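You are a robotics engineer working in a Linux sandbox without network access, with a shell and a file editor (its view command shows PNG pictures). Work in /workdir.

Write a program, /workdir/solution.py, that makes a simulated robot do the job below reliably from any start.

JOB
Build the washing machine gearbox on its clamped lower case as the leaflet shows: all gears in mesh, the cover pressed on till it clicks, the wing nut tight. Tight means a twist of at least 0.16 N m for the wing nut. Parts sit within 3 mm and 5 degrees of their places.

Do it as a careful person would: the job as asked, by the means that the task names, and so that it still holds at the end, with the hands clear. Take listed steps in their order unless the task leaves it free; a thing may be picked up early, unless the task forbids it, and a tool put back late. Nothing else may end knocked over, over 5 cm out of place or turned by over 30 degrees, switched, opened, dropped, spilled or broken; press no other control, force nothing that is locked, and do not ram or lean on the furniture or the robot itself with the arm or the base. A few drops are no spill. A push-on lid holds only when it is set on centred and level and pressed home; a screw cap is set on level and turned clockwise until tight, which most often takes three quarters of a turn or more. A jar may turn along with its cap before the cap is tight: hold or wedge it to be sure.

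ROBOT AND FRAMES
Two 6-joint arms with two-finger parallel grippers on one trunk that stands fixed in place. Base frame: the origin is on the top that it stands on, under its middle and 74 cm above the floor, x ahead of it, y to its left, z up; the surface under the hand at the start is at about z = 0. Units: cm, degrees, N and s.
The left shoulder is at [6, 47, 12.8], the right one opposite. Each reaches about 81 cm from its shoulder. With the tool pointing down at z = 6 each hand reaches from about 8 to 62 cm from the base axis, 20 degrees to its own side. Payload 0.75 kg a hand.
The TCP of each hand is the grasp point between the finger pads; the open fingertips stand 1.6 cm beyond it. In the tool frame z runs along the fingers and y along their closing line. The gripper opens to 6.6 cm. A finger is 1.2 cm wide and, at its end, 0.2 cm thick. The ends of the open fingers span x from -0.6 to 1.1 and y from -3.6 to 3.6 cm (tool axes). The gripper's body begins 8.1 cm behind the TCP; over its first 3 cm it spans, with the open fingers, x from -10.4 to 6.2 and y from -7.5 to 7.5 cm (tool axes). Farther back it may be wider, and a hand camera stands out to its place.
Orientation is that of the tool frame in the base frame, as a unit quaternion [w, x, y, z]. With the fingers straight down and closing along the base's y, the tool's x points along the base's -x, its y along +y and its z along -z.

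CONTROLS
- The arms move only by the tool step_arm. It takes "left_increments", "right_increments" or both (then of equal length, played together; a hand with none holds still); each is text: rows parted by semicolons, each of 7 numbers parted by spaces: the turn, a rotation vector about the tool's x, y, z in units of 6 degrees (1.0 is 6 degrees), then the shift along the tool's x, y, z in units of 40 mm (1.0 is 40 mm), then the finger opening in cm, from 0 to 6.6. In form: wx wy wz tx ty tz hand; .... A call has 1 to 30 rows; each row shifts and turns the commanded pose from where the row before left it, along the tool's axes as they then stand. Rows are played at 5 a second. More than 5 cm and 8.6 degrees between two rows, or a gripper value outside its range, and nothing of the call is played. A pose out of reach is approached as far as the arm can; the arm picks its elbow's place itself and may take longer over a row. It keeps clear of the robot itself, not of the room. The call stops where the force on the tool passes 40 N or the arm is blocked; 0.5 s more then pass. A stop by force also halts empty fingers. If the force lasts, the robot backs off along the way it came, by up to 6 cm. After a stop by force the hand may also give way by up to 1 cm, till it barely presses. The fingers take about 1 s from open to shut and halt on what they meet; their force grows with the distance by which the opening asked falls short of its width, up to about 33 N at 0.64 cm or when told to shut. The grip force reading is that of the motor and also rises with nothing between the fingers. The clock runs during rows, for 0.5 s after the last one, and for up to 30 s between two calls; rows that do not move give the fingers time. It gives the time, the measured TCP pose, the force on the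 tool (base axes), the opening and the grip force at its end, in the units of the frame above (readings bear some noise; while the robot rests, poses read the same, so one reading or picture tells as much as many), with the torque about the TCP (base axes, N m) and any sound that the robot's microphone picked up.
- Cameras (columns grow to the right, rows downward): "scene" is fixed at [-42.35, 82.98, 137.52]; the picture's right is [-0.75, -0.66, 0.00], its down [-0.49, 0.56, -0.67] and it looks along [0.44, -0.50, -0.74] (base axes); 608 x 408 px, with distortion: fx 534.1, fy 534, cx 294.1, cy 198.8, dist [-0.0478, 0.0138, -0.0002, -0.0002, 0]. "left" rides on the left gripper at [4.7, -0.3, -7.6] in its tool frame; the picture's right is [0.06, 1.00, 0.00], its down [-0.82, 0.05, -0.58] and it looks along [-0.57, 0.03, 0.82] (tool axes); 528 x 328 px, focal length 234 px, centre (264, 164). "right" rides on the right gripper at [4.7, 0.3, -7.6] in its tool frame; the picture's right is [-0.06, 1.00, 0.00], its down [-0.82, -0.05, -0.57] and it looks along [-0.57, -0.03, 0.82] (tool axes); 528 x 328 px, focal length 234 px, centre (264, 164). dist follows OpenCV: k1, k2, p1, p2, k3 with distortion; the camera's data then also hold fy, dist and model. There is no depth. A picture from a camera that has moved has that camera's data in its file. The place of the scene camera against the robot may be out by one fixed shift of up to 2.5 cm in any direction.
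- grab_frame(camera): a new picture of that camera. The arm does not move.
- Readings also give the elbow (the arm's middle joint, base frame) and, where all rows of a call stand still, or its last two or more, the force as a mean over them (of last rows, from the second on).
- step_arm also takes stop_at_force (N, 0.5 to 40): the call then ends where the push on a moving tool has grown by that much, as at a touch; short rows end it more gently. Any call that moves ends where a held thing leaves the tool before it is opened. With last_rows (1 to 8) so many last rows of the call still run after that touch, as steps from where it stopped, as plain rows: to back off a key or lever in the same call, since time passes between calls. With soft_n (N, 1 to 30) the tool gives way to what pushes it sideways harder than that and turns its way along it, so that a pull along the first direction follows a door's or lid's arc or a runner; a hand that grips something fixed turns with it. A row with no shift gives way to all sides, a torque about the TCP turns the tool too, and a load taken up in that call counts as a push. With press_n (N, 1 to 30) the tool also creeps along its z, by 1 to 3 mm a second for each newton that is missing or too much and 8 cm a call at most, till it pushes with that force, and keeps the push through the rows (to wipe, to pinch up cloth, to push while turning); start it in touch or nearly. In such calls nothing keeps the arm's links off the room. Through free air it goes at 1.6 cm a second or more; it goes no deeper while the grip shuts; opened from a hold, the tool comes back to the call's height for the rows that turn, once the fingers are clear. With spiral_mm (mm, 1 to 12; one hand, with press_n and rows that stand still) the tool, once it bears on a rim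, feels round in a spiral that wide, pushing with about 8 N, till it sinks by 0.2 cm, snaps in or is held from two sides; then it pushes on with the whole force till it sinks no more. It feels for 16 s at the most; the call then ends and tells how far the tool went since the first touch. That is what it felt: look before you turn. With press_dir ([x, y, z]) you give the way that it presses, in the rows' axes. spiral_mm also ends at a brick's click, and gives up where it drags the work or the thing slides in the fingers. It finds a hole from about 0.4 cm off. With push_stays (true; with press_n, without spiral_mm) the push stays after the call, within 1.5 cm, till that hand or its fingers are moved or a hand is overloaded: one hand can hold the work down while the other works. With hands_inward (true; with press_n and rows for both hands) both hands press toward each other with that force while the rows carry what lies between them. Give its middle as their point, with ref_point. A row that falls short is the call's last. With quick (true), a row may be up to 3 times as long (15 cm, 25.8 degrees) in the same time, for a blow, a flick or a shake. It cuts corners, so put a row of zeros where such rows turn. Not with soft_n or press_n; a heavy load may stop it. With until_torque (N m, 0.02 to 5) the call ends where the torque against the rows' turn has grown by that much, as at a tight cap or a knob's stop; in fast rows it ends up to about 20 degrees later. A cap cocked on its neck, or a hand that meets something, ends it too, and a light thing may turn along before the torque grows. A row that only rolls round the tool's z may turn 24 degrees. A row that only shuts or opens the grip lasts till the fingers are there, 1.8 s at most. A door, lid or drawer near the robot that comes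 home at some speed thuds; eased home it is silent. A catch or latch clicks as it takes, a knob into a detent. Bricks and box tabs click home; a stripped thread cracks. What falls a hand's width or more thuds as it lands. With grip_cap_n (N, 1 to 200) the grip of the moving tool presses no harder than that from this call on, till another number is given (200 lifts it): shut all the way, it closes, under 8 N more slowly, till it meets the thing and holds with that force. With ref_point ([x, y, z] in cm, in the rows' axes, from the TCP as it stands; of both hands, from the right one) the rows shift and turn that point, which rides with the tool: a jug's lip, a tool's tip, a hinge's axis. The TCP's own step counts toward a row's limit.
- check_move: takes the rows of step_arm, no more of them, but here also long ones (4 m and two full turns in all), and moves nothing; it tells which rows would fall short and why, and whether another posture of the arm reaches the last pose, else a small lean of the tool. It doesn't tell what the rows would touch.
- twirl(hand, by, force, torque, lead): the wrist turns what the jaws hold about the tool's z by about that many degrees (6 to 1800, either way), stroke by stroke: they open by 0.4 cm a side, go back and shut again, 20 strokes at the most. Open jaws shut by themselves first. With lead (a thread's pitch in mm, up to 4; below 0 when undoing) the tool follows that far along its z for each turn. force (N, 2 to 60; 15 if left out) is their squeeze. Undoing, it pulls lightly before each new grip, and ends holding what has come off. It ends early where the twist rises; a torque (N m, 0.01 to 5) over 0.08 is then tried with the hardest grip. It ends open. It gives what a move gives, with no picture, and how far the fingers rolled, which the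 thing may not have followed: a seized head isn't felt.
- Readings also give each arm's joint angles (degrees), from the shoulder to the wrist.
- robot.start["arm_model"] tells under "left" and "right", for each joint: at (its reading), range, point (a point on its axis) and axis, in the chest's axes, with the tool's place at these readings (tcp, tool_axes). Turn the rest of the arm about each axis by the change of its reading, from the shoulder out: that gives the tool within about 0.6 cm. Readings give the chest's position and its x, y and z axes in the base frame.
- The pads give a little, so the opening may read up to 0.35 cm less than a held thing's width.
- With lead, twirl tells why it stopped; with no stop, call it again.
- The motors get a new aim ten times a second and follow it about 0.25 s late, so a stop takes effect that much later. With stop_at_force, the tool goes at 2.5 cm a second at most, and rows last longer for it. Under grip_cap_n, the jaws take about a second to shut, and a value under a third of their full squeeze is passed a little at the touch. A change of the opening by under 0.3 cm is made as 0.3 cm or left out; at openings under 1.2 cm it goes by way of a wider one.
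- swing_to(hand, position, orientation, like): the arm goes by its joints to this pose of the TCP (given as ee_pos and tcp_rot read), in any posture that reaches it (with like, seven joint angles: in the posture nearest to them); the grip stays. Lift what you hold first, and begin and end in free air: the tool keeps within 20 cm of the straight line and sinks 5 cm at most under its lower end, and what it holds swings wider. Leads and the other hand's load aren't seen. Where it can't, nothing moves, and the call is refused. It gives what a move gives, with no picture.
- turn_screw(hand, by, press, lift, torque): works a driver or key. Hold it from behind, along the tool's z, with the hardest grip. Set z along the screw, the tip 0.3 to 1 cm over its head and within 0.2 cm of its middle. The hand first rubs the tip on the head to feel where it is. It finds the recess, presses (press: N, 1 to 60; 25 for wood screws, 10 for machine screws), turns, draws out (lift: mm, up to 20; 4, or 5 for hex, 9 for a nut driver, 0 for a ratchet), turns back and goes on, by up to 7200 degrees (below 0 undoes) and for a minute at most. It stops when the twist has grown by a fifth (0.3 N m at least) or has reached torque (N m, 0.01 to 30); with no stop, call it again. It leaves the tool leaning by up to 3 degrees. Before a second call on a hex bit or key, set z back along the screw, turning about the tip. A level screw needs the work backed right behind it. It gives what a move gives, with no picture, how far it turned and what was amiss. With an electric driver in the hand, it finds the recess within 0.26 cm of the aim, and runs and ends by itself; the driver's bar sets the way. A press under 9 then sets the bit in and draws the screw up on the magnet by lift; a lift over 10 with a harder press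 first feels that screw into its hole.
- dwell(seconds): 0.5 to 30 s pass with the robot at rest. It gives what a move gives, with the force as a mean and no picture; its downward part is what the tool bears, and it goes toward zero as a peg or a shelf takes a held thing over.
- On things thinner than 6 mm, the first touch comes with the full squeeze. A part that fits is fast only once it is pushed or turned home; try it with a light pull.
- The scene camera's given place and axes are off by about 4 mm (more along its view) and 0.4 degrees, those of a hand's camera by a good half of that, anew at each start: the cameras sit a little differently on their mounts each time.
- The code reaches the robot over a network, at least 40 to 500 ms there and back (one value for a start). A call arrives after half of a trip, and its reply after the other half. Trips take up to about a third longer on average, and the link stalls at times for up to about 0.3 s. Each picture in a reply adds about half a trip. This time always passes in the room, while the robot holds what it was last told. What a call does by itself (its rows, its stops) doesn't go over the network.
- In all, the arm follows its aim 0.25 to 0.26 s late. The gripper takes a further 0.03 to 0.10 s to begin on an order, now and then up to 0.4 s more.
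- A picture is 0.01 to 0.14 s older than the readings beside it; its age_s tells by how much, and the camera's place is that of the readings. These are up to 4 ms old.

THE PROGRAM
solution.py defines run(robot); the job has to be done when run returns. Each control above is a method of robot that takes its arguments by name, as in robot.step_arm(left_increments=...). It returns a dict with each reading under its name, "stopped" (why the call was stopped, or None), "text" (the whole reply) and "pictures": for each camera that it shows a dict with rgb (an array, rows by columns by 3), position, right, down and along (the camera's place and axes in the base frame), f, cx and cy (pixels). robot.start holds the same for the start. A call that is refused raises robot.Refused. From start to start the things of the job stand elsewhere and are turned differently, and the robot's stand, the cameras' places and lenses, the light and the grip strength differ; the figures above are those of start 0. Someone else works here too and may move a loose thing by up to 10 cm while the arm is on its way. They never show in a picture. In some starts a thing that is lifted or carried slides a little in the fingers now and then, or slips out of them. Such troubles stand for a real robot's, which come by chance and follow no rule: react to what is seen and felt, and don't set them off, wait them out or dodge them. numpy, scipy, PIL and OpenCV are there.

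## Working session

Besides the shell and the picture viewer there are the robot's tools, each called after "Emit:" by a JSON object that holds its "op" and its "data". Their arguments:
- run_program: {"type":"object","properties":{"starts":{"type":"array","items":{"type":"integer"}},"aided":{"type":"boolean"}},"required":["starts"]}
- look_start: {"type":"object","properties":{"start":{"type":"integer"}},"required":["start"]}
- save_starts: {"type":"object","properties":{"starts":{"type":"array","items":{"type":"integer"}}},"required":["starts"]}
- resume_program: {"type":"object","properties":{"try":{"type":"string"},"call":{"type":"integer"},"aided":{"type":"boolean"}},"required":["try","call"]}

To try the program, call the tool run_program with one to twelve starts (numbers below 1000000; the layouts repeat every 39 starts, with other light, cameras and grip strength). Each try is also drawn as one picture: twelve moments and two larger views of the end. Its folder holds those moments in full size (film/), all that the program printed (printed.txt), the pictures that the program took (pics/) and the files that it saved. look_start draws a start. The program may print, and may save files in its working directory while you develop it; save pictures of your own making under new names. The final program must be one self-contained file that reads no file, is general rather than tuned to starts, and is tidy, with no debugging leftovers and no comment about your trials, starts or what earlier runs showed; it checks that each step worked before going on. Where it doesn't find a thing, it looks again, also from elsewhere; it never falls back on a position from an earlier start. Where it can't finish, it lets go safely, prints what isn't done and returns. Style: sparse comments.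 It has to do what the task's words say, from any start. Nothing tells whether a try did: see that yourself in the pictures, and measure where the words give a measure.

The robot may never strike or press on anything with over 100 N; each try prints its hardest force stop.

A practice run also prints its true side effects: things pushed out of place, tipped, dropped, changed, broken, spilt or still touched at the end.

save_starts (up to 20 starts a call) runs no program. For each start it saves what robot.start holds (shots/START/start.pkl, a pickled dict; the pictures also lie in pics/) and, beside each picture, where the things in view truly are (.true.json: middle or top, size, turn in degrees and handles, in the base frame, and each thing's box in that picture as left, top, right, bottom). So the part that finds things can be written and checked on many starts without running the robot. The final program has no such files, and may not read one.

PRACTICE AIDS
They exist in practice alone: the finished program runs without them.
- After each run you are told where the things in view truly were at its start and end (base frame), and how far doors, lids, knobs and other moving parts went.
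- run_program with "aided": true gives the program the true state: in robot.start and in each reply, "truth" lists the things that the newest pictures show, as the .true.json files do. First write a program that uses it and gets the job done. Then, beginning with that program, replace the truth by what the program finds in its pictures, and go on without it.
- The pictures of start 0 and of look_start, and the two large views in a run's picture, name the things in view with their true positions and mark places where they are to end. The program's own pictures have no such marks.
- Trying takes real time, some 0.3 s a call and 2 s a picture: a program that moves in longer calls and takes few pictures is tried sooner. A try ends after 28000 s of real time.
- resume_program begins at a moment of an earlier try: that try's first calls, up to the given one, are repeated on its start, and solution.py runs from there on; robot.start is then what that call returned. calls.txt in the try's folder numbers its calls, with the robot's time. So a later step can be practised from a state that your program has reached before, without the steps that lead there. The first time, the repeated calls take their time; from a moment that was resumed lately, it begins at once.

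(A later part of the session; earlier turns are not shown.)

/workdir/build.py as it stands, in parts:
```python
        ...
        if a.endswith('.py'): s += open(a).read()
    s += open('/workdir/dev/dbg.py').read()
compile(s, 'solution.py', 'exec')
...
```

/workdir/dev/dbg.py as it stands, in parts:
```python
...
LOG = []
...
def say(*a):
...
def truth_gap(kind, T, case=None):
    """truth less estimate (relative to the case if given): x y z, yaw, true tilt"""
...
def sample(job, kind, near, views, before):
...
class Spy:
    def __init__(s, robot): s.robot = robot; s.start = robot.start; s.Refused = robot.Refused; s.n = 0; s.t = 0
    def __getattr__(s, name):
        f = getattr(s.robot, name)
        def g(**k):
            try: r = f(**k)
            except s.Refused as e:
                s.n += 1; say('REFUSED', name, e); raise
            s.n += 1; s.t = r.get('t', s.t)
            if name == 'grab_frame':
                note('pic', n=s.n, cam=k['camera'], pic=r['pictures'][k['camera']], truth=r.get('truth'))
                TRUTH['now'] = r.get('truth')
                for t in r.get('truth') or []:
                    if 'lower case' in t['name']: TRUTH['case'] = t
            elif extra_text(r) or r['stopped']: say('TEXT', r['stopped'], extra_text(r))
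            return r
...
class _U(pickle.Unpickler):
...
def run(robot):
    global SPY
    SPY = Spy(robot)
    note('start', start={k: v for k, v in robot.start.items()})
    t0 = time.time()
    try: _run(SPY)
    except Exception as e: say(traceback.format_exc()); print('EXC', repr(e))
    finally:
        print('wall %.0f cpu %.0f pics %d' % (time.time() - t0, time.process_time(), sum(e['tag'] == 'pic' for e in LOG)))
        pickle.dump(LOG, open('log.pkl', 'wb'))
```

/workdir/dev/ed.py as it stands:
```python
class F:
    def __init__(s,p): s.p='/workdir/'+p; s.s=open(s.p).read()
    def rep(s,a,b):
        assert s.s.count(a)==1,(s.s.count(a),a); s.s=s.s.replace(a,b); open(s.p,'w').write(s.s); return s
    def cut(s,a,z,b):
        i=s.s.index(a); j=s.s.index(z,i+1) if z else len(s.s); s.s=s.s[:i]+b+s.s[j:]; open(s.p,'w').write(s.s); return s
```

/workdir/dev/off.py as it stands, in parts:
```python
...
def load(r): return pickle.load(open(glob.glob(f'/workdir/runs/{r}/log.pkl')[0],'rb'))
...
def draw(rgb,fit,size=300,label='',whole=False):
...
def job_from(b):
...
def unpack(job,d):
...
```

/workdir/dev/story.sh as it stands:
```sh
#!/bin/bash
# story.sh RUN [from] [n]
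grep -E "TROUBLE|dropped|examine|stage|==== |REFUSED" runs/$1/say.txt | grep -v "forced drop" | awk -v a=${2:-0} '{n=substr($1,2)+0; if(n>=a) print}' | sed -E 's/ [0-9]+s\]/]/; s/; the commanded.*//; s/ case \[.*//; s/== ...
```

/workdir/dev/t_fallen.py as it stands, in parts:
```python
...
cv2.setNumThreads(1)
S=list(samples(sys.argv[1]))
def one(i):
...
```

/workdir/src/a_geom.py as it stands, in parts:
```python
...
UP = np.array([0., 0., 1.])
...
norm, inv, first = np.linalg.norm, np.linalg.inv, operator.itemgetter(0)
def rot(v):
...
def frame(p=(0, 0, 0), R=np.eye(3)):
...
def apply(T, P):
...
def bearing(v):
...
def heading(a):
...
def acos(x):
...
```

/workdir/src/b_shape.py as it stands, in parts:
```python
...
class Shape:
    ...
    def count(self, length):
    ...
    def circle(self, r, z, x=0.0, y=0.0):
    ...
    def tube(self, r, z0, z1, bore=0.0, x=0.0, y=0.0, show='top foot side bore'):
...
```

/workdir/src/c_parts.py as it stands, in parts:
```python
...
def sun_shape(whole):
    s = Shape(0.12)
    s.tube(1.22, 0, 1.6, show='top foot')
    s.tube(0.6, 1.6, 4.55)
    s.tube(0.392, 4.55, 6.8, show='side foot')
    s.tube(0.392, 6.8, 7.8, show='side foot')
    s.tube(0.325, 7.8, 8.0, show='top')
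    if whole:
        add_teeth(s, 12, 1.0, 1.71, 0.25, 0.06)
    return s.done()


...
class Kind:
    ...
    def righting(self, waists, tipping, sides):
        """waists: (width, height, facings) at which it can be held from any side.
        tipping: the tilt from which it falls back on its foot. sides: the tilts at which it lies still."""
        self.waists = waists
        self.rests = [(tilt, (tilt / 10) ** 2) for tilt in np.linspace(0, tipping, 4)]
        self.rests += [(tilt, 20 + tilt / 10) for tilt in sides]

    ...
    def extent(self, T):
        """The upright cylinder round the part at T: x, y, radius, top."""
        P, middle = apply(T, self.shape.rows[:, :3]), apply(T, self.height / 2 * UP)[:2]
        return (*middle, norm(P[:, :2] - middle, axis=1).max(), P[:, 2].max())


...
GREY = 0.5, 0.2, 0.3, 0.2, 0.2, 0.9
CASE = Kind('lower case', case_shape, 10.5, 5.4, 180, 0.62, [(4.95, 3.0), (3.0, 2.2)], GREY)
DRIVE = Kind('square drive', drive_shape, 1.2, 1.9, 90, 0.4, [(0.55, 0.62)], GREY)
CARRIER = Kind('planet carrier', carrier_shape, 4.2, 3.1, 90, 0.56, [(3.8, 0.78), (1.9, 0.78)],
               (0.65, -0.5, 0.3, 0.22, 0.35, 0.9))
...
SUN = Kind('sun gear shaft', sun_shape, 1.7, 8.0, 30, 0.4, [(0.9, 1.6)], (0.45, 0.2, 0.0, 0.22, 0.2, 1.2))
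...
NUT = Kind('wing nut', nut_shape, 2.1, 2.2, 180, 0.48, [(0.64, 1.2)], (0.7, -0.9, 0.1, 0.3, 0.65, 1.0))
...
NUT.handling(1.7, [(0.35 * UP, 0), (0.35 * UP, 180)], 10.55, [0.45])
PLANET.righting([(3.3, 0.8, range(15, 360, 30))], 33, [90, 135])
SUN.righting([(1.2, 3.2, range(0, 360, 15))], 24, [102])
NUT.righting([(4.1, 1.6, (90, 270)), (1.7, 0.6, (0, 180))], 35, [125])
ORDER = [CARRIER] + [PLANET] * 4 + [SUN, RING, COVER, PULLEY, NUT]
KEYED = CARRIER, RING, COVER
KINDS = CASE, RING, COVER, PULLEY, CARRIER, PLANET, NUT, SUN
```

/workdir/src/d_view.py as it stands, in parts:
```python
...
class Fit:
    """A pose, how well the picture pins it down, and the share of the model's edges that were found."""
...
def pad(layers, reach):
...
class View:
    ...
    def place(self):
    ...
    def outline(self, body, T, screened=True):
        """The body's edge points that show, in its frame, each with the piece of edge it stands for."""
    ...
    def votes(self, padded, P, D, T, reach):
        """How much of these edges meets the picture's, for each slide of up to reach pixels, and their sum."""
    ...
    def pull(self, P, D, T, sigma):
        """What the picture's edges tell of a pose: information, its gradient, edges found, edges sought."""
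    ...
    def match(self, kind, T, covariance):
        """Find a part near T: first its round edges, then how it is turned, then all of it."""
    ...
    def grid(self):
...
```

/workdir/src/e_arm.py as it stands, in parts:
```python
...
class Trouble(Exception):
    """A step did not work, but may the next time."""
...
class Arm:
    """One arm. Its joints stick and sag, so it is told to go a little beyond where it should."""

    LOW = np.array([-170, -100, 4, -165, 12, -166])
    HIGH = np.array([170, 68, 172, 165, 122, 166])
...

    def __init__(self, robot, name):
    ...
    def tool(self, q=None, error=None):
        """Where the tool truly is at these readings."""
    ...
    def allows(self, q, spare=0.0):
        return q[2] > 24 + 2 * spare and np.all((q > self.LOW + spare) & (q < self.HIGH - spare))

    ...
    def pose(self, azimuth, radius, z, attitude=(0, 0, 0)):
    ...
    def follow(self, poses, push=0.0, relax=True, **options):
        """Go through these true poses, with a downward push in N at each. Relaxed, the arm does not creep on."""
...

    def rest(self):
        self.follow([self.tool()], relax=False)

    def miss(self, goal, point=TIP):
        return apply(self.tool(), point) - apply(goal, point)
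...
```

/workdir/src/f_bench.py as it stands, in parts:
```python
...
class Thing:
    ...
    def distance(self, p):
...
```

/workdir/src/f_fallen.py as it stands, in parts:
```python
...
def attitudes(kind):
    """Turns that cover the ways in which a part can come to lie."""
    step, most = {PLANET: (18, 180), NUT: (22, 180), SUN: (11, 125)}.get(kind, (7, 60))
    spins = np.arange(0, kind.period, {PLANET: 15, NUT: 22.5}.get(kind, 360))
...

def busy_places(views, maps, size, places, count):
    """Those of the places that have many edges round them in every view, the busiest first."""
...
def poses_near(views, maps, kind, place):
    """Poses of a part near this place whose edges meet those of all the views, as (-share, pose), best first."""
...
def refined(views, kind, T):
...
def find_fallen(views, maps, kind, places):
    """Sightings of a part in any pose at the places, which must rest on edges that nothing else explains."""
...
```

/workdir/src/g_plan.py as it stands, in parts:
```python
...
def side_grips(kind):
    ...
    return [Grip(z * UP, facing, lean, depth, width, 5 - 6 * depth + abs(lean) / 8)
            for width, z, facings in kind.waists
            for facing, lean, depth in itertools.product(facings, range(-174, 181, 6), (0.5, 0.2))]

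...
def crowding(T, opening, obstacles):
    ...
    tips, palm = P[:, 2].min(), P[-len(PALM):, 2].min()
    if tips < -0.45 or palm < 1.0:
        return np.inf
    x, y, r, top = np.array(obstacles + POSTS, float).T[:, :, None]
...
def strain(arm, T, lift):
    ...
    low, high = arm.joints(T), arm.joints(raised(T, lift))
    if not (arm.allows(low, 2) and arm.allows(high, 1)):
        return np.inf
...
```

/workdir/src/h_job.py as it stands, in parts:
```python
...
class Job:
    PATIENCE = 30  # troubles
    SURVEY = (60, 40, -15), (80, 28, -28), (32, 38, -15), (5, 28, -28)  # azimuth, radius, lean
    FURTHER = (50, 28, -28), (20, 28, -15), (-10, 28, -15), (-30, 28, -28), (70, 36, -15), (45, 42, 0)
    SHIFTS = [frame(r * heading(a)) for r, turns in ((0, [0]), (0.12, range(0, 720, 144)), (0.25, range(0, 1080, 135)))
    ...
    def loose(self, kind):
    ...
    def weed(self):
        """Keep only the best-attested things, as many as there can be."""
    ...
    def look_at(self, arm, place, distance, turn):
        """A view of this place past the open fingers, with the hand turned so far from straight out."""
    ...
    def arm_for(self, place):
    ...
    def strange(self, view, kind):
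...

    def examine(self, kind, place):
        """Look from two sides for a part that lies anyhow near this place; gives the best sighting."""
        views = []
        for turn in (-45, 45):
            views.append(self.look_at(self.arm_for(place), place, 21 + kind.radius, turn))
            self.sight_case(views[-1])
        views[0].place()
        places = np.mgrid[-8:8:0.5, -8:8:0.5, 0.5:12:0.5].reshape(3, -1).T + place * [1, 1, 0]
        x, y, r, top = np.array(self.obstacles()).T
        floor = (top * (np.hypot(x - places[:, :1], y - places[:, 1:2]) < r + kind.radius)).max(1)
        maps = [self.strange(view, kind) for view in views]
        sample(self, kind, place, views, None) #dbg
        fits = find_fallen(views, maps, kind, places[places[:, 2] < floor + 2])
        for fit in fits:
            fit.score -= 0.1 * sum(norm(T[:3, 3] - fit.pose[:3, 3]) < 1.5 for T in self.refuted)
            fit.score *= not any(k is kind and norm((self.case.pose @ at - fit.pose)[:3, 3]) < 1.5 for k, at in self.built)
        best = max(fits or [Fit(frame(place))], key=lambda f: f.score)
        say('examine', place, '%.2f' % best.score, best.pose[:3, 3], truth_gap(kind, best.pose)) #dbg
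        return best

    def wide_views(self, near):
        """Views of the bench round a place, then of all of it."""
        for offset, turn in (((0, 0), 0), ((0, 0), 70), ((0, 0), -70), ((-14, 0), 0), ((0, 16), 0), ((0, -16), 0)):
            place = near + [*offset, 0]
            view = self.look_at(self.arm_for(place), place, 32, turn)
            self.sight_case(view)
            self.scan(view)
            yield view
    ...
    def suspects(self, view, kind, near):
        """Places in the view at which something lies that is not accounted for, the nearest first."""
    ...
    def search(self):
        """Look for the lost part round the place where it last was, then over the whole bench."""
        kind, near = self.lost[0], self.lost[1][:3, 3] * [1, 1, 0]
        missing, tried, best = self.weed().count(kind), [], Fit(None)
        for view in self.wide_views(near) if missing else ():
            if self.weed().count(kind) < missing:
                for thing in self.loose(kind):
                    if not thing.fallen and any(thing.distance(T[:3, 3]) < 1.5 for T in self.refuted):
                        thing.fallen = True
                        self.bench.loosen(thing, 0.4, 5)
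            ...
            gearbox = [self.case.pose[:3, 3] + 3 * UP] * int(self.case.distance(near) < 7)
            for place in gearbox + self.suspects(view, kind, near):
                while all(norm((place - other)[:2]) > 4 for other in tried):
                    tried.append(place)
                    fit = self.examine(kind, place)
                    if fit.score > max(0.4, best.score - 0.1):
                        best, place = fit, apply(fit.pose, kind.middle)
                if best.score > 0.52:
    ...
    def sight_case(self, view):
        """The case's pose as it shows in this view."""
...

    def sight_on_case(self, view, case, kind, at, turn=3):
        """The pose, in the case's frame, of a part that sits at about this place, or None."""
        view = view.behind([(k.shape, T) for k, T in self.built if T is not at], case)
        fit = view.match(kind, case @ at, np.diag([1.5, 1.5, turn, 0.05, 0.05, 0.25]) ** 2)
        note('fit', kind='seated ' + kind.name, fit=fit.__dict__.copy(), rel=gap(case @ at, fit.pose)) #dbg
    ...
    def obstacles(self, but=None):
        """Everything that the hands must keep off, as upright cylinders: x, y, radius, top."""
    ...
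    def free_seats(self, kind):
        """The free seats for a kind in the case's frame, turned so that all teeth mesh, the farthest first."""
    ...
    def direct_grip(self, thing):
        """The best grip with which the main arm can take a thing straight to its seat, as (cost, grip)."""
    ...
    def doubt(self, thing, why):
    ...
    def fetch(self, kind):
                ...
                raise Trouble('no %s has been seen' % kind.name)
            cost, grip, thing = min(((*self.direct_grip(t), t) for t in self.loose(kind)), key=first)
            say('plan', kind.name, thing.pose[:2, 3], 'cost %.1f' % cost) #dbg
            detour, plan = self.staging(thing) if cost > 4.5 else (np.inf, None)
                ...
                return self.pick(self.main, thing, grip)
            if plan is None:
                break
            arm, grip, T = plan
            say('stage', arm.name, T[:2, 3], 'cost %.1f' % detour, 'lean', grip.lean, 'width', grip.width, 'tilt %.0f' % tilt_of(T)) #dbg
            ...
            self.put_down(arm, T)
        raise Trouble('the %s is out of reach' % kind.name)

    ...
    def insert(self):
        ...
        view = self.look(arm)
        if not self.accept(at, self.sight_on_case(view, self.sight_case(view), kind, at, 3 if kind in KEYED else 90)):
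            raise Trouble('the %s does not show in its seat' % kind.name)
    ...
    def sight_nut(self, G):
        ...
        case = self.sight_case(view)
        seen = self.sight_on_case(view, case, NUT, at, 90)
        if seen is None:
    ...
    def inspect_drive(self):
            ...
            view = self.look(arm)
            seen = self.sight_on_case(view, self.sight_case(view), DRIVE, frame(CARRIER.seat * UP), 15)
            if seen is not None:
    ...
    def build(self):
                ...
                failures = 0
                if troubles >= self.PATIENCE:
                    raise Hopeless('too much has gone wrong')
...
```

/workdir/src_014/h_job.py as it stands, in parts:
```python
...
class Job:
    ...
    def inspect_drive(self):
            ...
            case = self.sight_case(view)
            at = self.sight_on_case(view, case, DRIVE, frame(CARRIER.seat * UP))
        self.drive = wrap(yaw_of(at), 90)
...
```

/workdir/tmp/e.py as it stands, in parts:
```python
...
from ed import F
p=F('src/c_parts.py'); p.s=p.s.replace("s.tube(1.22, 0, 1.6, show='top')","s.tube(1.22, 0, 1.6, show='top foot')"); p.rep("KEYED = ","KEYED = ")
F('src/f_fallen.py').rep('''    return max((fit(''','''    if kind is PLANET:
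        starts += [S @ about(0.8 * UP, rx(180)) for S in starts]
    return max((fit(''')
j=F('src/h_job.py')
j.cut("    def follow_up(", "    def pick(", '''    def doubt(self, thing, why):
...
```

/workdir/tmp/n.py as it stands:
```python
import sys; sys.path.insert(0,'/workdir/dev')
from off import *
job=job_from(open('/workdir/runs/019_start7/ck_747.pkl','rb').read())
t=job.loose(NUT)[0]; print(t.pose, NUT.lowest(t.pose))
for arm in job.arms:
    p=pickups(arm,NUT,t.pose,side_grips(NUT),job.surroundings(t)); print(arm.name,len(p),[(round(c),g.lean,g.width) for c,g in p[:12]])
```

```bash
cd /workdir; cp -r src src_019; cat > tmp/p.py <<'E'
import sys; sys.path.insert(0,'/workdir/dev')
from ed import F
F('src/f_fallen.py').rep("SUN: (11, 125)}","SUN: (11, 180)}")

F('src/c_parts.py').rep('''        """waists: (width, height, facings) at which it can be held from any side.''','''        """waists: (width, height, facings, depths) at which it can be held from any side.''') \
 .rep("PLANET.righting([(3.3, 0.8, range(15, 360, 30))], 33, [90, 135])","PLANET.righting([(3.3, 0.8, range(15, 360, 30), (0.5, 0.2))], 33, [90, 135])") \
 .rep("SUN.righting([(1.2, 3.2, range(0, 360, 15))], 24, [102])","SUN.righting([(1.2, 3.2, range(0, 360, 15), (0.5, 0.2))], 24, [102])") \
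 .rep("NUT.righting([(4.1, 1.6, (90, 270)), (1.7, 0.6, (0, 180))], 35, [125])","""NUT.righting([(4.0, 1.6, (71, 90, 109, 251, 270, 289), (0.7, 0.4)), (1.7, 0.6, (0, 180), (0.5, 0.2))],
             35, [90])""")

F('src/g_plan.py').rep('''            for width, z, facings in kind.waists
            for facing, lean, depth in itertools.product(facings, range(-174, 181, 6), (0.5, 0.2))]''','''            for width, z, facings, depths in kind.waists
            for facing, lean, depth in itertools.product(facings, range(-174, 181, 6), depths)]''') \
 .rep('''    if tips < -0.45 or palm < 1.0:
''','''    if tips < -0.45 or palm < 1.0 or abs(P[:, 1]).max() > SPAN:
''').rep('''x, y, radius, top

''','''x, y, radius, top
SPAN = 56  # farther out to the side than the bases there may be a wall

''').rep("    if not (arm.allows(low, 2) and arm.allows(high, 1)):","    if not (arm.allows(low, 2) and arm.allows(high, 1)) or abs(low[3]) + abs(low[5]) > 165:")

F('src/e_arm.py').rep('''    def rest(self):
        self.follow([self.tool()], relax=False)
''','''    def rest(self):
        """Stop pushing, and bring any joint that is at its end back into range."""
        self.follow([self.tool(np.clip(self.q, self.LOW, self.HIGH))], relax=False)
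''').rep("LOW = np.array([-170, -100, 4, -165, 12, -166])","LOW = np.array([-170, -100, 24, -165, 12, -166])") \
 .rep("        return q[2] > 24 + 2 * spare and np.all((q > self.LOW + spare) & (q < self.HIGH - spare))","        return np.all((q > self.LOW + spare * np.array([1, 1, 2, 1, 1, 1])) & (q < self.HIGH - spare))")

h=F('src/h_job.py')
h.rep("FURTHER = (50, 28, -28), (20, 28, -15), (-10, 28, -15), (-30, 28, -28), (70, 36, -15), (45, 42, 0)",
      "FURTHER = (50, 28, -28), (20, 28, -15), (0, 36, -15), (70, 36, -15), (45, 42, 0)")
h.rep("    PATIENCE = 30  # troubles\n","    MOST_TROUBLES, MOST_SECONDS, MOST_SUSPECTS = 30, 4000, 12\n")
h.cut('''    def examine(self, kind, place):''','''    def wide_views''','''    def examine(self, kind, place):
        """Look from two sides for a part that lies anyhow near this place; gives the best sighting."""
        views, seats = [], self.free_seats(kind) if self.case.distance(place) < 5 else []
        for turn in (-45, 45):
            views.append(self.look_at(self.arm_for(place), place, 21 + kind.radius, turn))
            case = self.sight_case(views[-1])
            seats = [self.sight_on_case(views[-1], case, kind, at) for at in seats]
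            seats = [at for at in seats if at is not None]
        if seats:
            say('examine: in its seat', truth_gap(kind, self.case.pose @ seats[0])) #dbg
            return Fit(self.case.pose @ seats[0], score=1.0)
        views[0].place()
        places = np.mgrid[-8:8:0.5, -8:8:0.5, 0.5:12:0.5].reshape(3, -1).T + place * [1, 1, 0]
        x, y, r, top = np.array(self.obstacles()).T
        floor = (top * (np.hypot(x - places[:, :1], y - places[:, 1:2]) < r + kind.radius)).max(1)
        maps = [self.strange(view, kind) for view in views]
        sample(self, kind, place, views, None) #dbg
        fits = find_fallen(views, maps, kind, places[places[:, 2] < floor + 2])
        fellows = [t.pose for t in self.loose(kind)] + [self.case.pose @ at for k, at in self.built if k is kind]
        for fit in fits:
            fit.score -= sum(weight * (norm(T[:3, 3] - fit.pose[:3, 3]) < 1.5)
                             for weight, poses in ((0.1, self.refuted), (1, fellows)) for T in poses)
        best = max(fits or [Fit(frame(place))], key=lambda f: f.score)
        say('examine', place, '%.2f' % best.score, best.pose[:3, 3], truth_gap(kind, best.pose)) #dbg
        return best

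''')
h.rep('''            for place in gearbox + self.suspects(view, kind, near):
                while all(norm((place - other)[:2]) > 4 for other in tried):
                    tried.append(place)
                    fit = self.examine(kind, place)
                    if fit.score > max(0.4, best.score - 0.1):
''','''            for place in itertools.islice(filter(untried, gearbox + self.suspects(view, kind, near)), 3):
                while untried(place):
                    tried.append(place)
                    fit = self.examine(kind, place)
                    if fit.score > max(0.47 if kind is SUN else 0.4, best.score - 0.1):
''').rep('''        missing, tried, best = self.weed().count(kind), [], Fit(None)
''','''        missing, tried, best = self.weed().count(kind), [], Fit(None)

        def untried(place):
            return len(tried) < self.MOST_SUSPECTS and all(norm((place - other)[:2]) > 4 for other in tried)

''')
h.rep("    def sight_on_case(self, view, case, kind, at, turn=3):","    def sight_on_case(self, view, case, kind, at):")
h.rep('''        fit = view.match(kind, case @ at, np.diag([1.5, 1.5, turn,''','''        turn = 3 if kind in KEYED else 15 if kind is DRIVE else 90
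        fit = view.match(kind, case @ at, np.diag([1.5, 1.5, turn,''')
h.rep("kind, at, 3 if kind in KEYED else 90)):","kind, at)):").rep("case, NUT, at, 90)","case, NUT, at)").rep("frame(CARRIER.seat * UP), 15)","frame(CARRIER.seat * UP))")
h.rep('''            cost, grip, thing = min(((*self.direct_grip(t), t) for t in self.loose(kind)), key=first)
''','''            things = [t for t in self.loose(kind) if t.fallen] or self.loose(kind)
            cost, grip, thing = min(((*self.direct_grip(t), t) for t in things), key=first)
''')
h.rep('''            if plan is None:
                break
''','''            if plan is None:
                self.doubt(thing, 'the %s cannot be gripped as it seems to lie')
''').rep("        raise Trouble('the %s is out of reach' % kind.name)","        raise Trouble('the %s does not come within easy reach' % kind.name)")
h.rep("                if troubles >= self.PATIENCE:","                if troubles >= self.MOST_TROUBLES or self.busy.reply['t'] > self.MOST_SECONDS:")
F('dev/dbg.py').rep('''        def g(**k):
''','''        def g(**k):
            if time.time() - s.t0 > 4500: raise SystemExit('wall cap')
''').rep("s.n = 0; s.t = 0","s.n = 0; s.t = 0; s.t0 = time.time()").rep("except Exception as e: say(","except (Exception, SystemExit) as e: say(")
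E
python3 tmp/p.py && python3 build.py && python3 tmp/n.py
cat > tmp/seat.py <<'E'
import sys; sys.path.insert(0,'/workdir/dev')
import off
from off import *
from multiprocessing import Pool
cv2.setNumThreads(1)
off.say=lambda *a:0
fs=sorted(glob.glob('/workdir/runs/01[89]_*/sample_*.pkl'))
def one(f):
    s=pickle.load(open(f,'rb')); job=job_from(s['job']); kind=[k for k in KINDS if k.name==s['kind']][0]
    if job.case.distance(s['near'])>5: return
    views=[unpack(job,d) for d in s['views']]
    out=[]
    cases=[job.sight_case(v) for v in views]
    for at in job.free_seats(kind):
        tr=any(s['kind'] in t['name'] and norm((apply(job.case.pose@at,kind.height/2*UP)-t['centre'])*[.4,.4,1])<.5 and t['tilt']<4 for t in s['truth'])
        r=[]
        for v,c in zip(views,cases):
            seen=job.sight_on_case(v,c,kind,at); r.append('%.2f%s'%(off.LOG[-1]['fit']['score'],'+' if seen is not None else '-'))
        out.append((kind.name,tr,r,f[14:]))
    return out
with Pool(2) as p: R=[x for o in p.map(one,fs,4) if o for x in o]
import collections
print(collections.Counter((k,tr,r[0][-1]+r[1][-1]) for k,tr,r,f in R))
for k,tr,r,f in R:
    if tr!=(r[0][-1]=='+') or tr!=(r[1][-1]=='+'): print(k,tr,r,f)
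E
OMP_NUM_THREADS=1 python3 tmp/seat.py
```

```text
2034 lines
[[-0.15  0.06 -0.99 21.19]
 [ 0.93 -0.32 -0.16 -7.04]
 [-0.33 -0.95 -0.01  0.71]
 [ 0.    0.    0.    1.  ]] -0.14803000107834163
right 50 [(12, 60, 4.0), (12, -54, 4.0), (12, 66, 4.0), (12, -60, 4.0), (12, 54, 4.0), (12, -66, 4.0), (13, -72, 4.0), (13, 72, 4.0), (13, -78, 4.0), (14, -84, 4.0), (14, 78, 4.0), (14, -90, 4.0)]
left 60 [(11, -48, 4.0), (11, -42, 4.0), (11, 60, 4.0), (11, -54, 4.0), (12, -60, 4.0), (12, 54, 4.0), (12, 66, 4.0), (12, -66, 4.0), (13, 72, 4.0), (13, -72, 4.0), (13, 78, 4.0), (13, -78, 4.0)]
Counter({('planet gear', False, '--'): 72, ('sun gear shaft', False, '--'): 32, ('wing nut', False, '--'): 18, ('planet gear', True, '++'): 14, ('sun gear shaft', True, '++'): 8, ('planet carrier', True, '++'): 7, ('ring gear', False, '--'): 3, ('belt pulley', True, '++'): 3, ('cover', False, '--'): 2, ('belt pulley', False, '--'): 1, ('cover', True, '++'): 1, ('planet carrier', False, '--'): 1, ('planet carrier', False, '+-'): 1, ('sun gear shaft', False, '-+'): 1})
planet carrier False ['0.75+', '0.69-'] 019_start18/sample_59.pkl
sun gear shaft False ['0.37-', '0.41+'] 019_start7/sample_309.pkl
```

```bash
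cd /workdir; for s in 16 17; do dev/story.sh 019_start$s 0 80 | grep -A4 -m1 "dropped sun"; done; sed -i 's#^S=list(samples(sys.argv\[1\]))#S=[dict(pickle.load(open("/workdir/runs/%s/sample_%s.pkl"%tuple(a.split(":")),"rb")),name=a) for a in sys.argv[1:]]#; s#^ids=.*#ids=range(len(S))#' dev/t_fallen.py
```

```text
[229] dropped sun gear shaft from [38.4 -6.1 6.9]
[242] examine [38.3 -6.0 3. ] 0.3 [33.1 -8.9 3.3] {T [ 2.1 -3.4 1.2] tilt 129/98.7 foot -0.4}
[248] examine [ 35.4 -11.7 1.5 ] 0.4 [33.3 -8.5 1.1] {T [ 2.1 -3.9 3.1] tilt 129/93.1 foot -0.4}
[254] examine [33.0 -7.4 1.0] 0.4 [33.4 -8.4 2.8] {T [-1.1 2.8 2.6] tilt 129/111.3 foot -0.4}
[260] examine [ 40.9 -12.0 1.5 ] 0.3 [ 41.3 -14.9 1.2] {T [-7.2 2.3 3.2] tilt 129/96.8 foot -0.4}
[342] dropped sun gear shaft from [ 38.5 -11.0 5.9]
[355] examine [ 38.6 -10.8 3. ] 0.3 [ 35.1 -17.8 5.4] {T [7.6 5.8 0.1] tilt 130/112.3 foot -0.4}
[361] examine [ 36.6 -16.9 1.5 ] 0.4 [ 37.4 -17.6 1.8] {T [2.2 6.8 1.4] tilt 130/79.6 foot -0.4}
[367] examine [19.8 3.6 1.5 ] 0.2 [17.7 -2.7 4. ] {T [26.5 -1.8 -0.3] tilt 130/84.5 foot -0.4}
[376] examine [ 44.0 -14.0 1.5 ] 0.4 [43.7 -8.5 4.1] {T [-1.8 3.4 2.0] tilt 130/122.7 foot -0.4}
```

```bash
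cd /workdir; OMP_NUM_THREADS=1 python3 dev/t_fallen.py 019_start16:242 019_start16:248 019_start16:254 019_start16:260 019_start17:355 019_start17:361 019_start17:376 019_start17:367; cat > tmp/v.py <<'E'
import sys; sys.path.insert(0,'/workdir/dev')
from off import *
ims=[]
for a in sys.argv[1:]:
    s=pickle.load(open("/workdir/runs/%s/sample_%s.pkl"%tuple(a.split(":")),"rb")); job=job_from(s['job']); kind=[k for k in KINDS if k.name==s['kind']][0]
    for d in s['views']:
        v=unpack(job,d); m=job.strange(v,kind).max(0)
        im=(255*(v.rgb[...,::-1]/255.)**.75).astype(np.uint8); ims.append(im[::-1,::-1].copy())
        im=im//2; im[m>.4]=(0,0,255); ims.append(im[::-1,::-1].copy())
grid(ims,4)
E
python3 tmp/v.py 019_start16:242 019_start17:355
```

```text
0 start16:242 sun gear  41s | -- s0.39 n0.13 d5.0 t104/129 
1 start16:248 sun gear  40s | -- s0.40 n0.16 d3.8 t116/129 
2 start16:254 sun gear  43s | -- s0.41 n0.16 d4.1 t111/129 
3 start16:260 sun gear  43s | -- s0.34 n0.17 d8.3 t97/129 
4 start17:355 sun gear  40s | -- s0.35 n0.16 d11.4 t114/130 
5 start17:361 sun gear  42s | -- s0.40 n0.20 d11.9 t101/130 
6 start17:376 sun gear  46s | -- s0.44 n0.16 d4.5 t105/130 
7 start17:367 sun gear  49s 
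```

View /workdir/tmp/a.png

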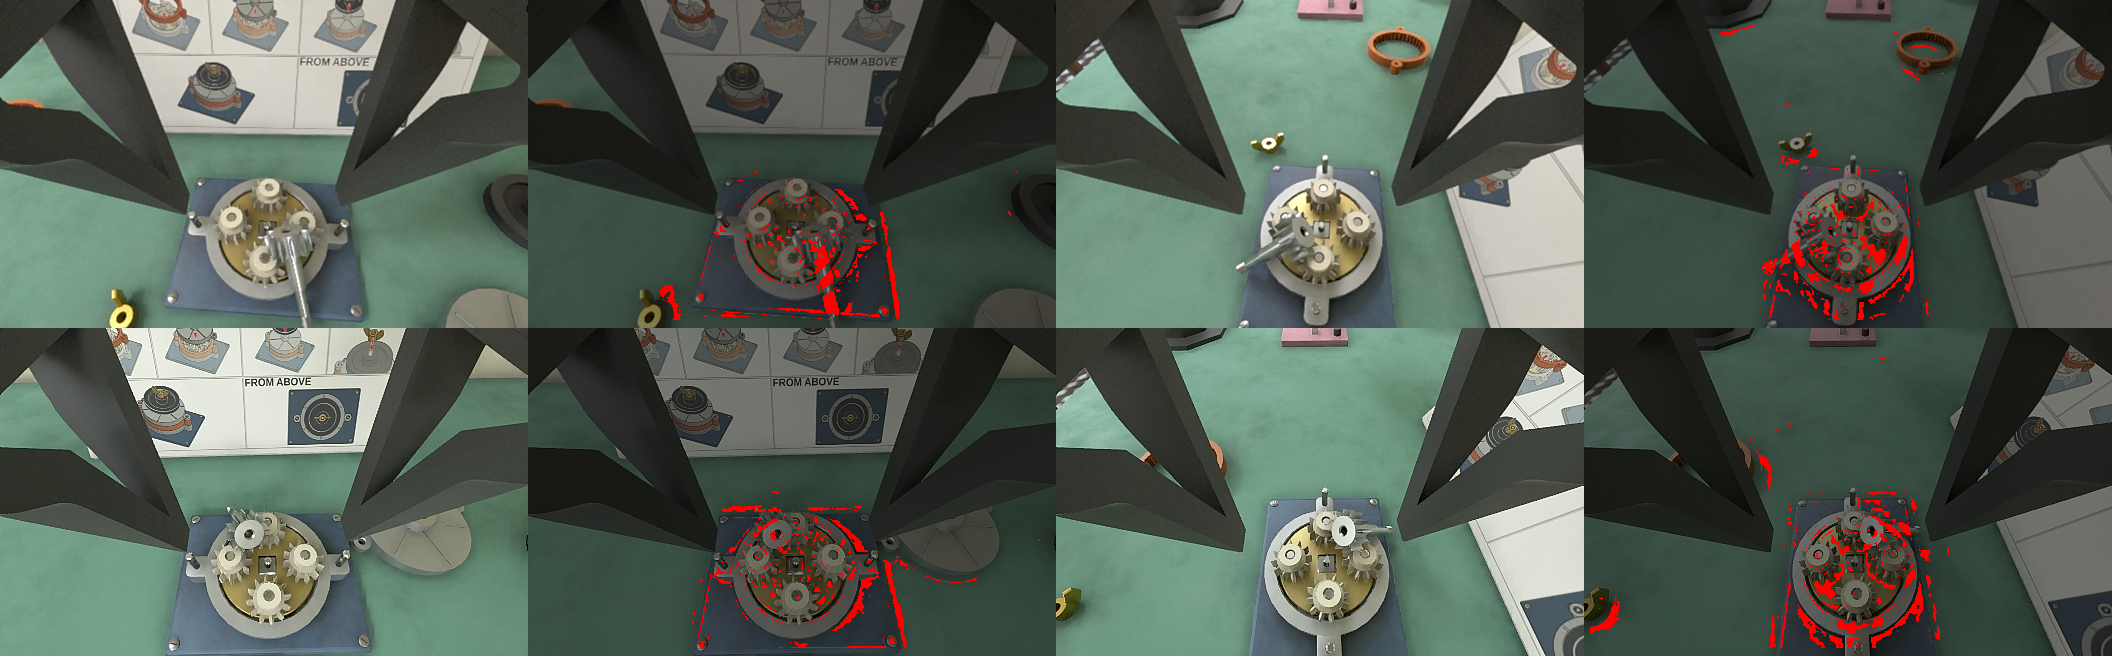

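```bash
cd /workdir; python3 - <<'E'
import sys; sys.path.insert(0,'/workdir/dev')
from ed import F
F('src/c_parts.py').rep("    s.tube(0.325, 7.8, 8.0, show='top')\n","    s.tube(0.325, 7.8, 8.0, show='top')\n    s.circle(0.36, 0)\n")
E
cat > tmp/u.py <<'E'
import sys; sys.path.insert(0,'/workdir/dev')
from off import *
from multiprocessing import Pool
cv2.setNumThreads(1)
def one(a):
    s=pickle.load(open("/workdir/runs/%s/sample_%s.pkl"%tuple(a.split(":")),"rb")); job=job_from(s['job']); kind=SUN
    views=[unpack(job,d) for d in s['views']]; maps=[job.strange(v,kind) for v in views]
    t=[t for t in s['truth'] if 'sun' in t['name']][0]; c=[t for t in s['truth'] if 'lower case' in t['name']][0]
    mid=np.array(t['centre'])+np.r_[job.case.pose[:2,3]-c['centre'][:2],0]
    out=bearing(mid-job.case.pose[:3,3]); fits=[]
    for d in range(-40,41,10):
        R=rot(t['tilt']*heading(out+d+90)); T=frame(mid-R@(4*UP),R)
        for T in views[0].search([(SUN.shape,frame())],[T],8)+[T]: fits.append(refined(views,kind,T))
    f=max(fits,key=lambda f:f.score); body=[(SUN.shape,frame())]
    def share(T,maps):
        polls=[v.votes(pad(m,1),*v.outline(body,T),T,1) for v,m in zip(views,maps)]
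        return sum(v.max() for v,_ in polls)/(sum(n for _,n in polls)+20)
    places=np.mgrid[-8:8:.5,-8:8:.5,0.5:12:.5].reshape(3,-1).T+s['near']*[1,1,0]
    x,y,r,top=np.array(job.obstacles()).T
    floor=(top*(np.hypot(x-places[:,:1],y-places[:,1:2])<r+kind.radius)).max(1)
    spots=busy_places(views,maps,1.7,places[places[:,2]<floor+2],12); m=apply(f.pose,kind.middle)
    o='%s true score %.2f strange %.2f raw %.2f mid %s spots %s'%(a,f.score,share(f.pose,maps),share(f.pose,[v.slants for v in views]),m,np.array([abs(p-m).max() for p in spots]))
    for name,mm in (('strange',maps),):
        for p in (m,spots[0],spots[1]):
            r=poses_near(views,mm,kind,p)[:3]; o+='\n   %s %s'%(name,[(round(-float(a),2),round(norm(apply(T,kind.middle)-m),1),round(acos(T[:3,2]@f.pose[:3,2]))) for a,T in r])
    ims=[]
    for v in views:
        v.pull(*v.outline(body,f.pose),f.pose,.8); ims.append(draw(v.rgb,dict(drawn=v.drawn),300))
    return o,ims
with Pool(2) as p: R=p.map(one,sys.argv[1:],1)
for o,_ in R: print(o.replace('np.float64',''))
grid(sum((i for _,i in R),[]),4)
E
OMP_NUM_THREADS=1 python3 tmp/u.py 019_start16:242 019_start17:355 019_start16:248 019_start17:376
```

```text
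multiprocessing.pool.RemoteTraceback: 
"""
Traceback (most recent call last):
  File "/workdir/tmp/u.py", line 8, in one
    t=[t for t in s['truth'] if 'sun' in t['name']][0]; c=[t for t in s['truth'] if 'lower case' in t['name']][0]
                                                          ~~~~~~~~~~~~~~~~~~~~~~~~~~~~~~~~~~~~~~~~~~~~~~~~~~~~^^^
IndexError: list index out of range
"""

The above exception was the direct cause of the following exception:

Traceback (most recent call last):
  File "/workdir/tmp/u.py", line 30, in <module>
    with Pool(2) as p: R=p.map(one,sys.argv[1:],1)
                         ~~~~~^^^^^^^^^^^^^^^^^^^^
IndexError: list index out of range
```

View /workdir/tmp/a.png

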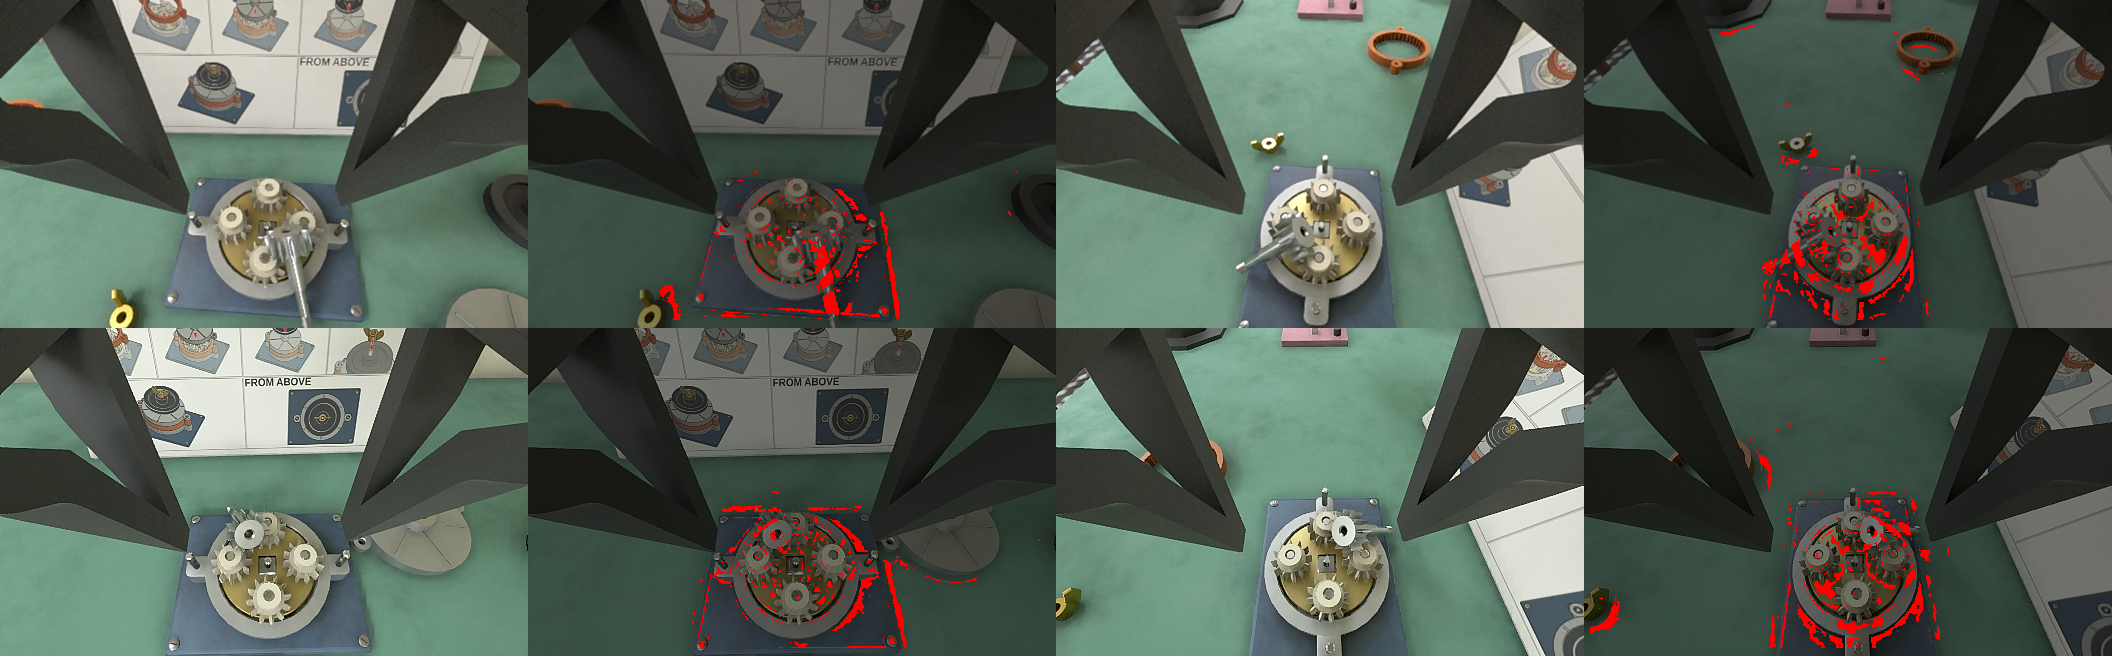

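```bash
cd /workdir; sed -i "s/c=\[t for t in s\['truth'\] if 'lower case' in t\['name'\]\]\[0\]/c=__import__('off')._U(io.BytesIO(s['job'])).load()[2]['case']/" tmp/u.py; OMP_NUM_THREADS=1 python3 tmp/u.py 019_start16:242 019_start17:355 019_start16:248 019_start17:376 2>&1 | tail -20
```

```text
    return list(map(*args))
  File "/workdir/tmp/u.py", line 8, in one
    t=[t for t in s['truth'] if 'sun' in t['name']][0]; c=__import__('off')._U(io.BytesIO(s['job'])).load()[2]['case']
                                                          ~~~~~~~~~~~~~~~~~~~~~~~~~~~~~~~~~~~~~~~~~~~~~~~~~~~~^^^^^^^^
KeyError: 'case'
"""

The above exception was the direct cause of the following exception:

Traceback (most recent call last):
  File "/workdir/tmp/u.py", line 30, in <module>
    with Pool(2) as p: R=p.map(one,sys.argv[1:],1)
                         ~~~~~^^^^^^^^^^^^^^^^^^^^
KeyError: 'case'
```

```bash
cd /workdir; python3 - <<'E'
s=open('tmp/u.py').read()
s=s.replace("c=__import__('off')._U(io.BytesIO(s['job'])).load()[2]['case']","c=[t for t in s['truth'] if 'carrier' in t['name']][0]")
open('tmp/u.py','w').write(s)
E
OMP_NUM_THREADS=1 python3 tmp/u.py 019_start16:242 019_start17:355 019_start16:248 019_start17:376 2>&1 | tail -16
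```

```text
019_start16:242 true score 0.59 strange 0.13 raw 0.37 mid [36.25 -7.77  5.77] spots [1.95 4.27 3.95 0.73 2.77 5.27 5.27 5.27 3.55 5.27 4.55 3.23]
   strange [(0.15, (2.9), 87), (0.14, (2.6), 93), (0.14, (2.2), 94)]
   strange [(0.17, (4.0), 94), (0.17, (4.3), 90), (0.16, (4.4), 87)]
   strange [(0.17, (4.5), 86), (0.17, (4.7), 87), (0.16, (4.0), 90)]
019_start17:355 true score 0.64 strange 0.13 raw 0.36 mid [40.67 -9.1   5.88] spots [7.29 6.79 7.79 6.79 7.79 7.29 4.88 1.95 0.71 6.05 6.29 3.21]
   strange [(0.12, (1.4), 85), (0.12, (1.9), 91), (0.12, (2.2), 83)]
   strange [(0.15, (9.4), 62), (0.13, (9.9), 123), (0.13, (9.0), 53)]
   strange [(0.15, (10.0), 38), (0.14, (11.0), 62), (0.13, (10.6), 139)]
019_start16:248 true score 0.61 strange 0.12 raw 0.40 mid [36.3  -7.72  5.74] spots [5.24 3.24 3.39 1.89 5.24 7.   6.5  4.39 4.5  4.74 7.   6.  ]
   strange [(0.16, (2.3), 92), (0.15, (2.4), 84), (0.14, (2.3), 92)]
   strange [(0.17, (5.4), 145), (0.16, (5.3), 108), (0.16, (5.4), 135)]
   strange [(0.16, (2.6), 92), (0.16, (4.7), 101), (0.15, (5.4), 100)]
019_start17:376 true score 0.67 strange 0.16 raw 0.40 mid [40.65 -9.07  5.8 ] spots [4.3  3.37 7.45 7.95 2.37 7.45 2.8  5.3  5.95 5.95 4.95 8.95]
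   strange [(0.15, (2.1), 112), (0.14, (1.8), 84), (0.13, (1.8), 92)]
   strange [(0.18, (6.5), 100), (0.16, (5.3), 76), (0.16, (4.9), 116)]
   strange [(0.18, (3.1), 84), (0.17, (3.2), 92), (0.16, (3.8), 125)]
```

```bash
cd /workdir; python3 - <<'E'
s=open('tmp/u.py').read()
s=s.replace("    t=[t for t in s['truth'] if 'sun'","""    def crisp(v):
        g=np.sqrt((v.gx**2+v.gy**2).sum(2)); b=np.sqrt((cv2.GaussianBlur(v.gx,(0,0),2)**2+cv2.GaussianBlur(v.gy,(0,0),2)**2).sum(2))
        return cv2.dilate(np.float32(g-1.3*b>v.faint),np.ones((3,3)))
    maps=[m*crisp(v) for m,v in zip(maps,views)]
    t=[t for t in s['truth'] if 'sun'""")
s=s.replace("(('strange',maps),)","(('blend',[0.5*m+0.5*v.slants*crisp(v) for m,v in zip(maps,views)]),)")
s=s.replace("        v.pull(*v.outline(body,f.pose),f.pose,.8); ims.append(draw(v.rgb,dict(drawn=v.drawn),300))","        im=(v.rgb[...,::-1]//2).astype(np.uint8); im[maps[views.index(v)].max(0)>.4]=(0,0,255); ims.append(im[::-1,::-1].copy())")
open('tmp/u2.py','w').write(s)
E
OMP_NUM_THREADS=1 python3 tmp/u2.py 019_start16:242 019_start17:355 019_start16:248 019_start17:376 2>&1 | tail -16
```

```text
019_start16:242 true score 0.59 strange 0.10 raw 0.37 mid [36.25 -7.77  5.77] spots [1.45 2.95 3.27 5.27 5.27 1.23 1.27 5.27]
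   blend [(0.19, (2.2), 94), (0.19, (1.3), 8), (0.18, (0.2), 7)]
   blend [(0.19, (2.2), 94), (0.18, (1.7), 7), (0.18, (2.1), 90)]
   blend [(0.2, (2.5), 94), (0.18, (2.2), 99), (0.18, (2.6), 86)]
019_start17:355 true score 0.64 strange 0.12 raw 0.36 mid [40.67 -9.1   5.88] spots [3.38 0.71 5.38 2.38 5.38 1.55 2.95 1.55 2.71]
   blend [(0.2, (0.2), 6), (0.17, (0.3), 11), (0.17, (0.3), 16)]
   blend [(0.16, (2.8), 85), (0.15, (5.7), 101), (0.15, (3.5), 93)]
   blend [(0.21, (0.3), 6), (0.18, (0.5), 16), (0.18, (0.1), 13)]
019_start16:248 true score 0.61 strange 0.09 raw 0.40 mid [36.3  -7.72  5.74] spots [4.24 3.39 2.74 5.24 1.39 5.24 3.74 4.89 1.74 7.   6.5  5.24]
   blend [(0.21, (1.2), 8), (0.2, (0.7), 6), (0.2, (2.5), 92)]
   blend [(0.18, (4.8), 92), (0.18, (4.6), 149), (0.17, (4.6), 162)]
   blend [(0.18, (2.3), 92), (0.18, (4.2), 92), (0.17, (4.3), 149)]
019_start17:376 true score 0.67 strange 0.16 raw 0.40 mid [40.65 -9.07  5.8 ] spots [2.37 5.3  1.37 1.55 3.3  4.37 2.3  4.8  1.45 5.3  2.37 4.8 ]
   blend [(0.19, (0.2), 7), (0.19, (0.3), 16), (0.17, (0.3), 20)]
   blend [(0.17, (1.0), 19), (0.17, (2.3), 92), (0.17, (4.5), 100)]
   blend [(0.19, (5.0), 92), (0.17, (4.9), 96), (0.17, (5.2), 100)]
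```

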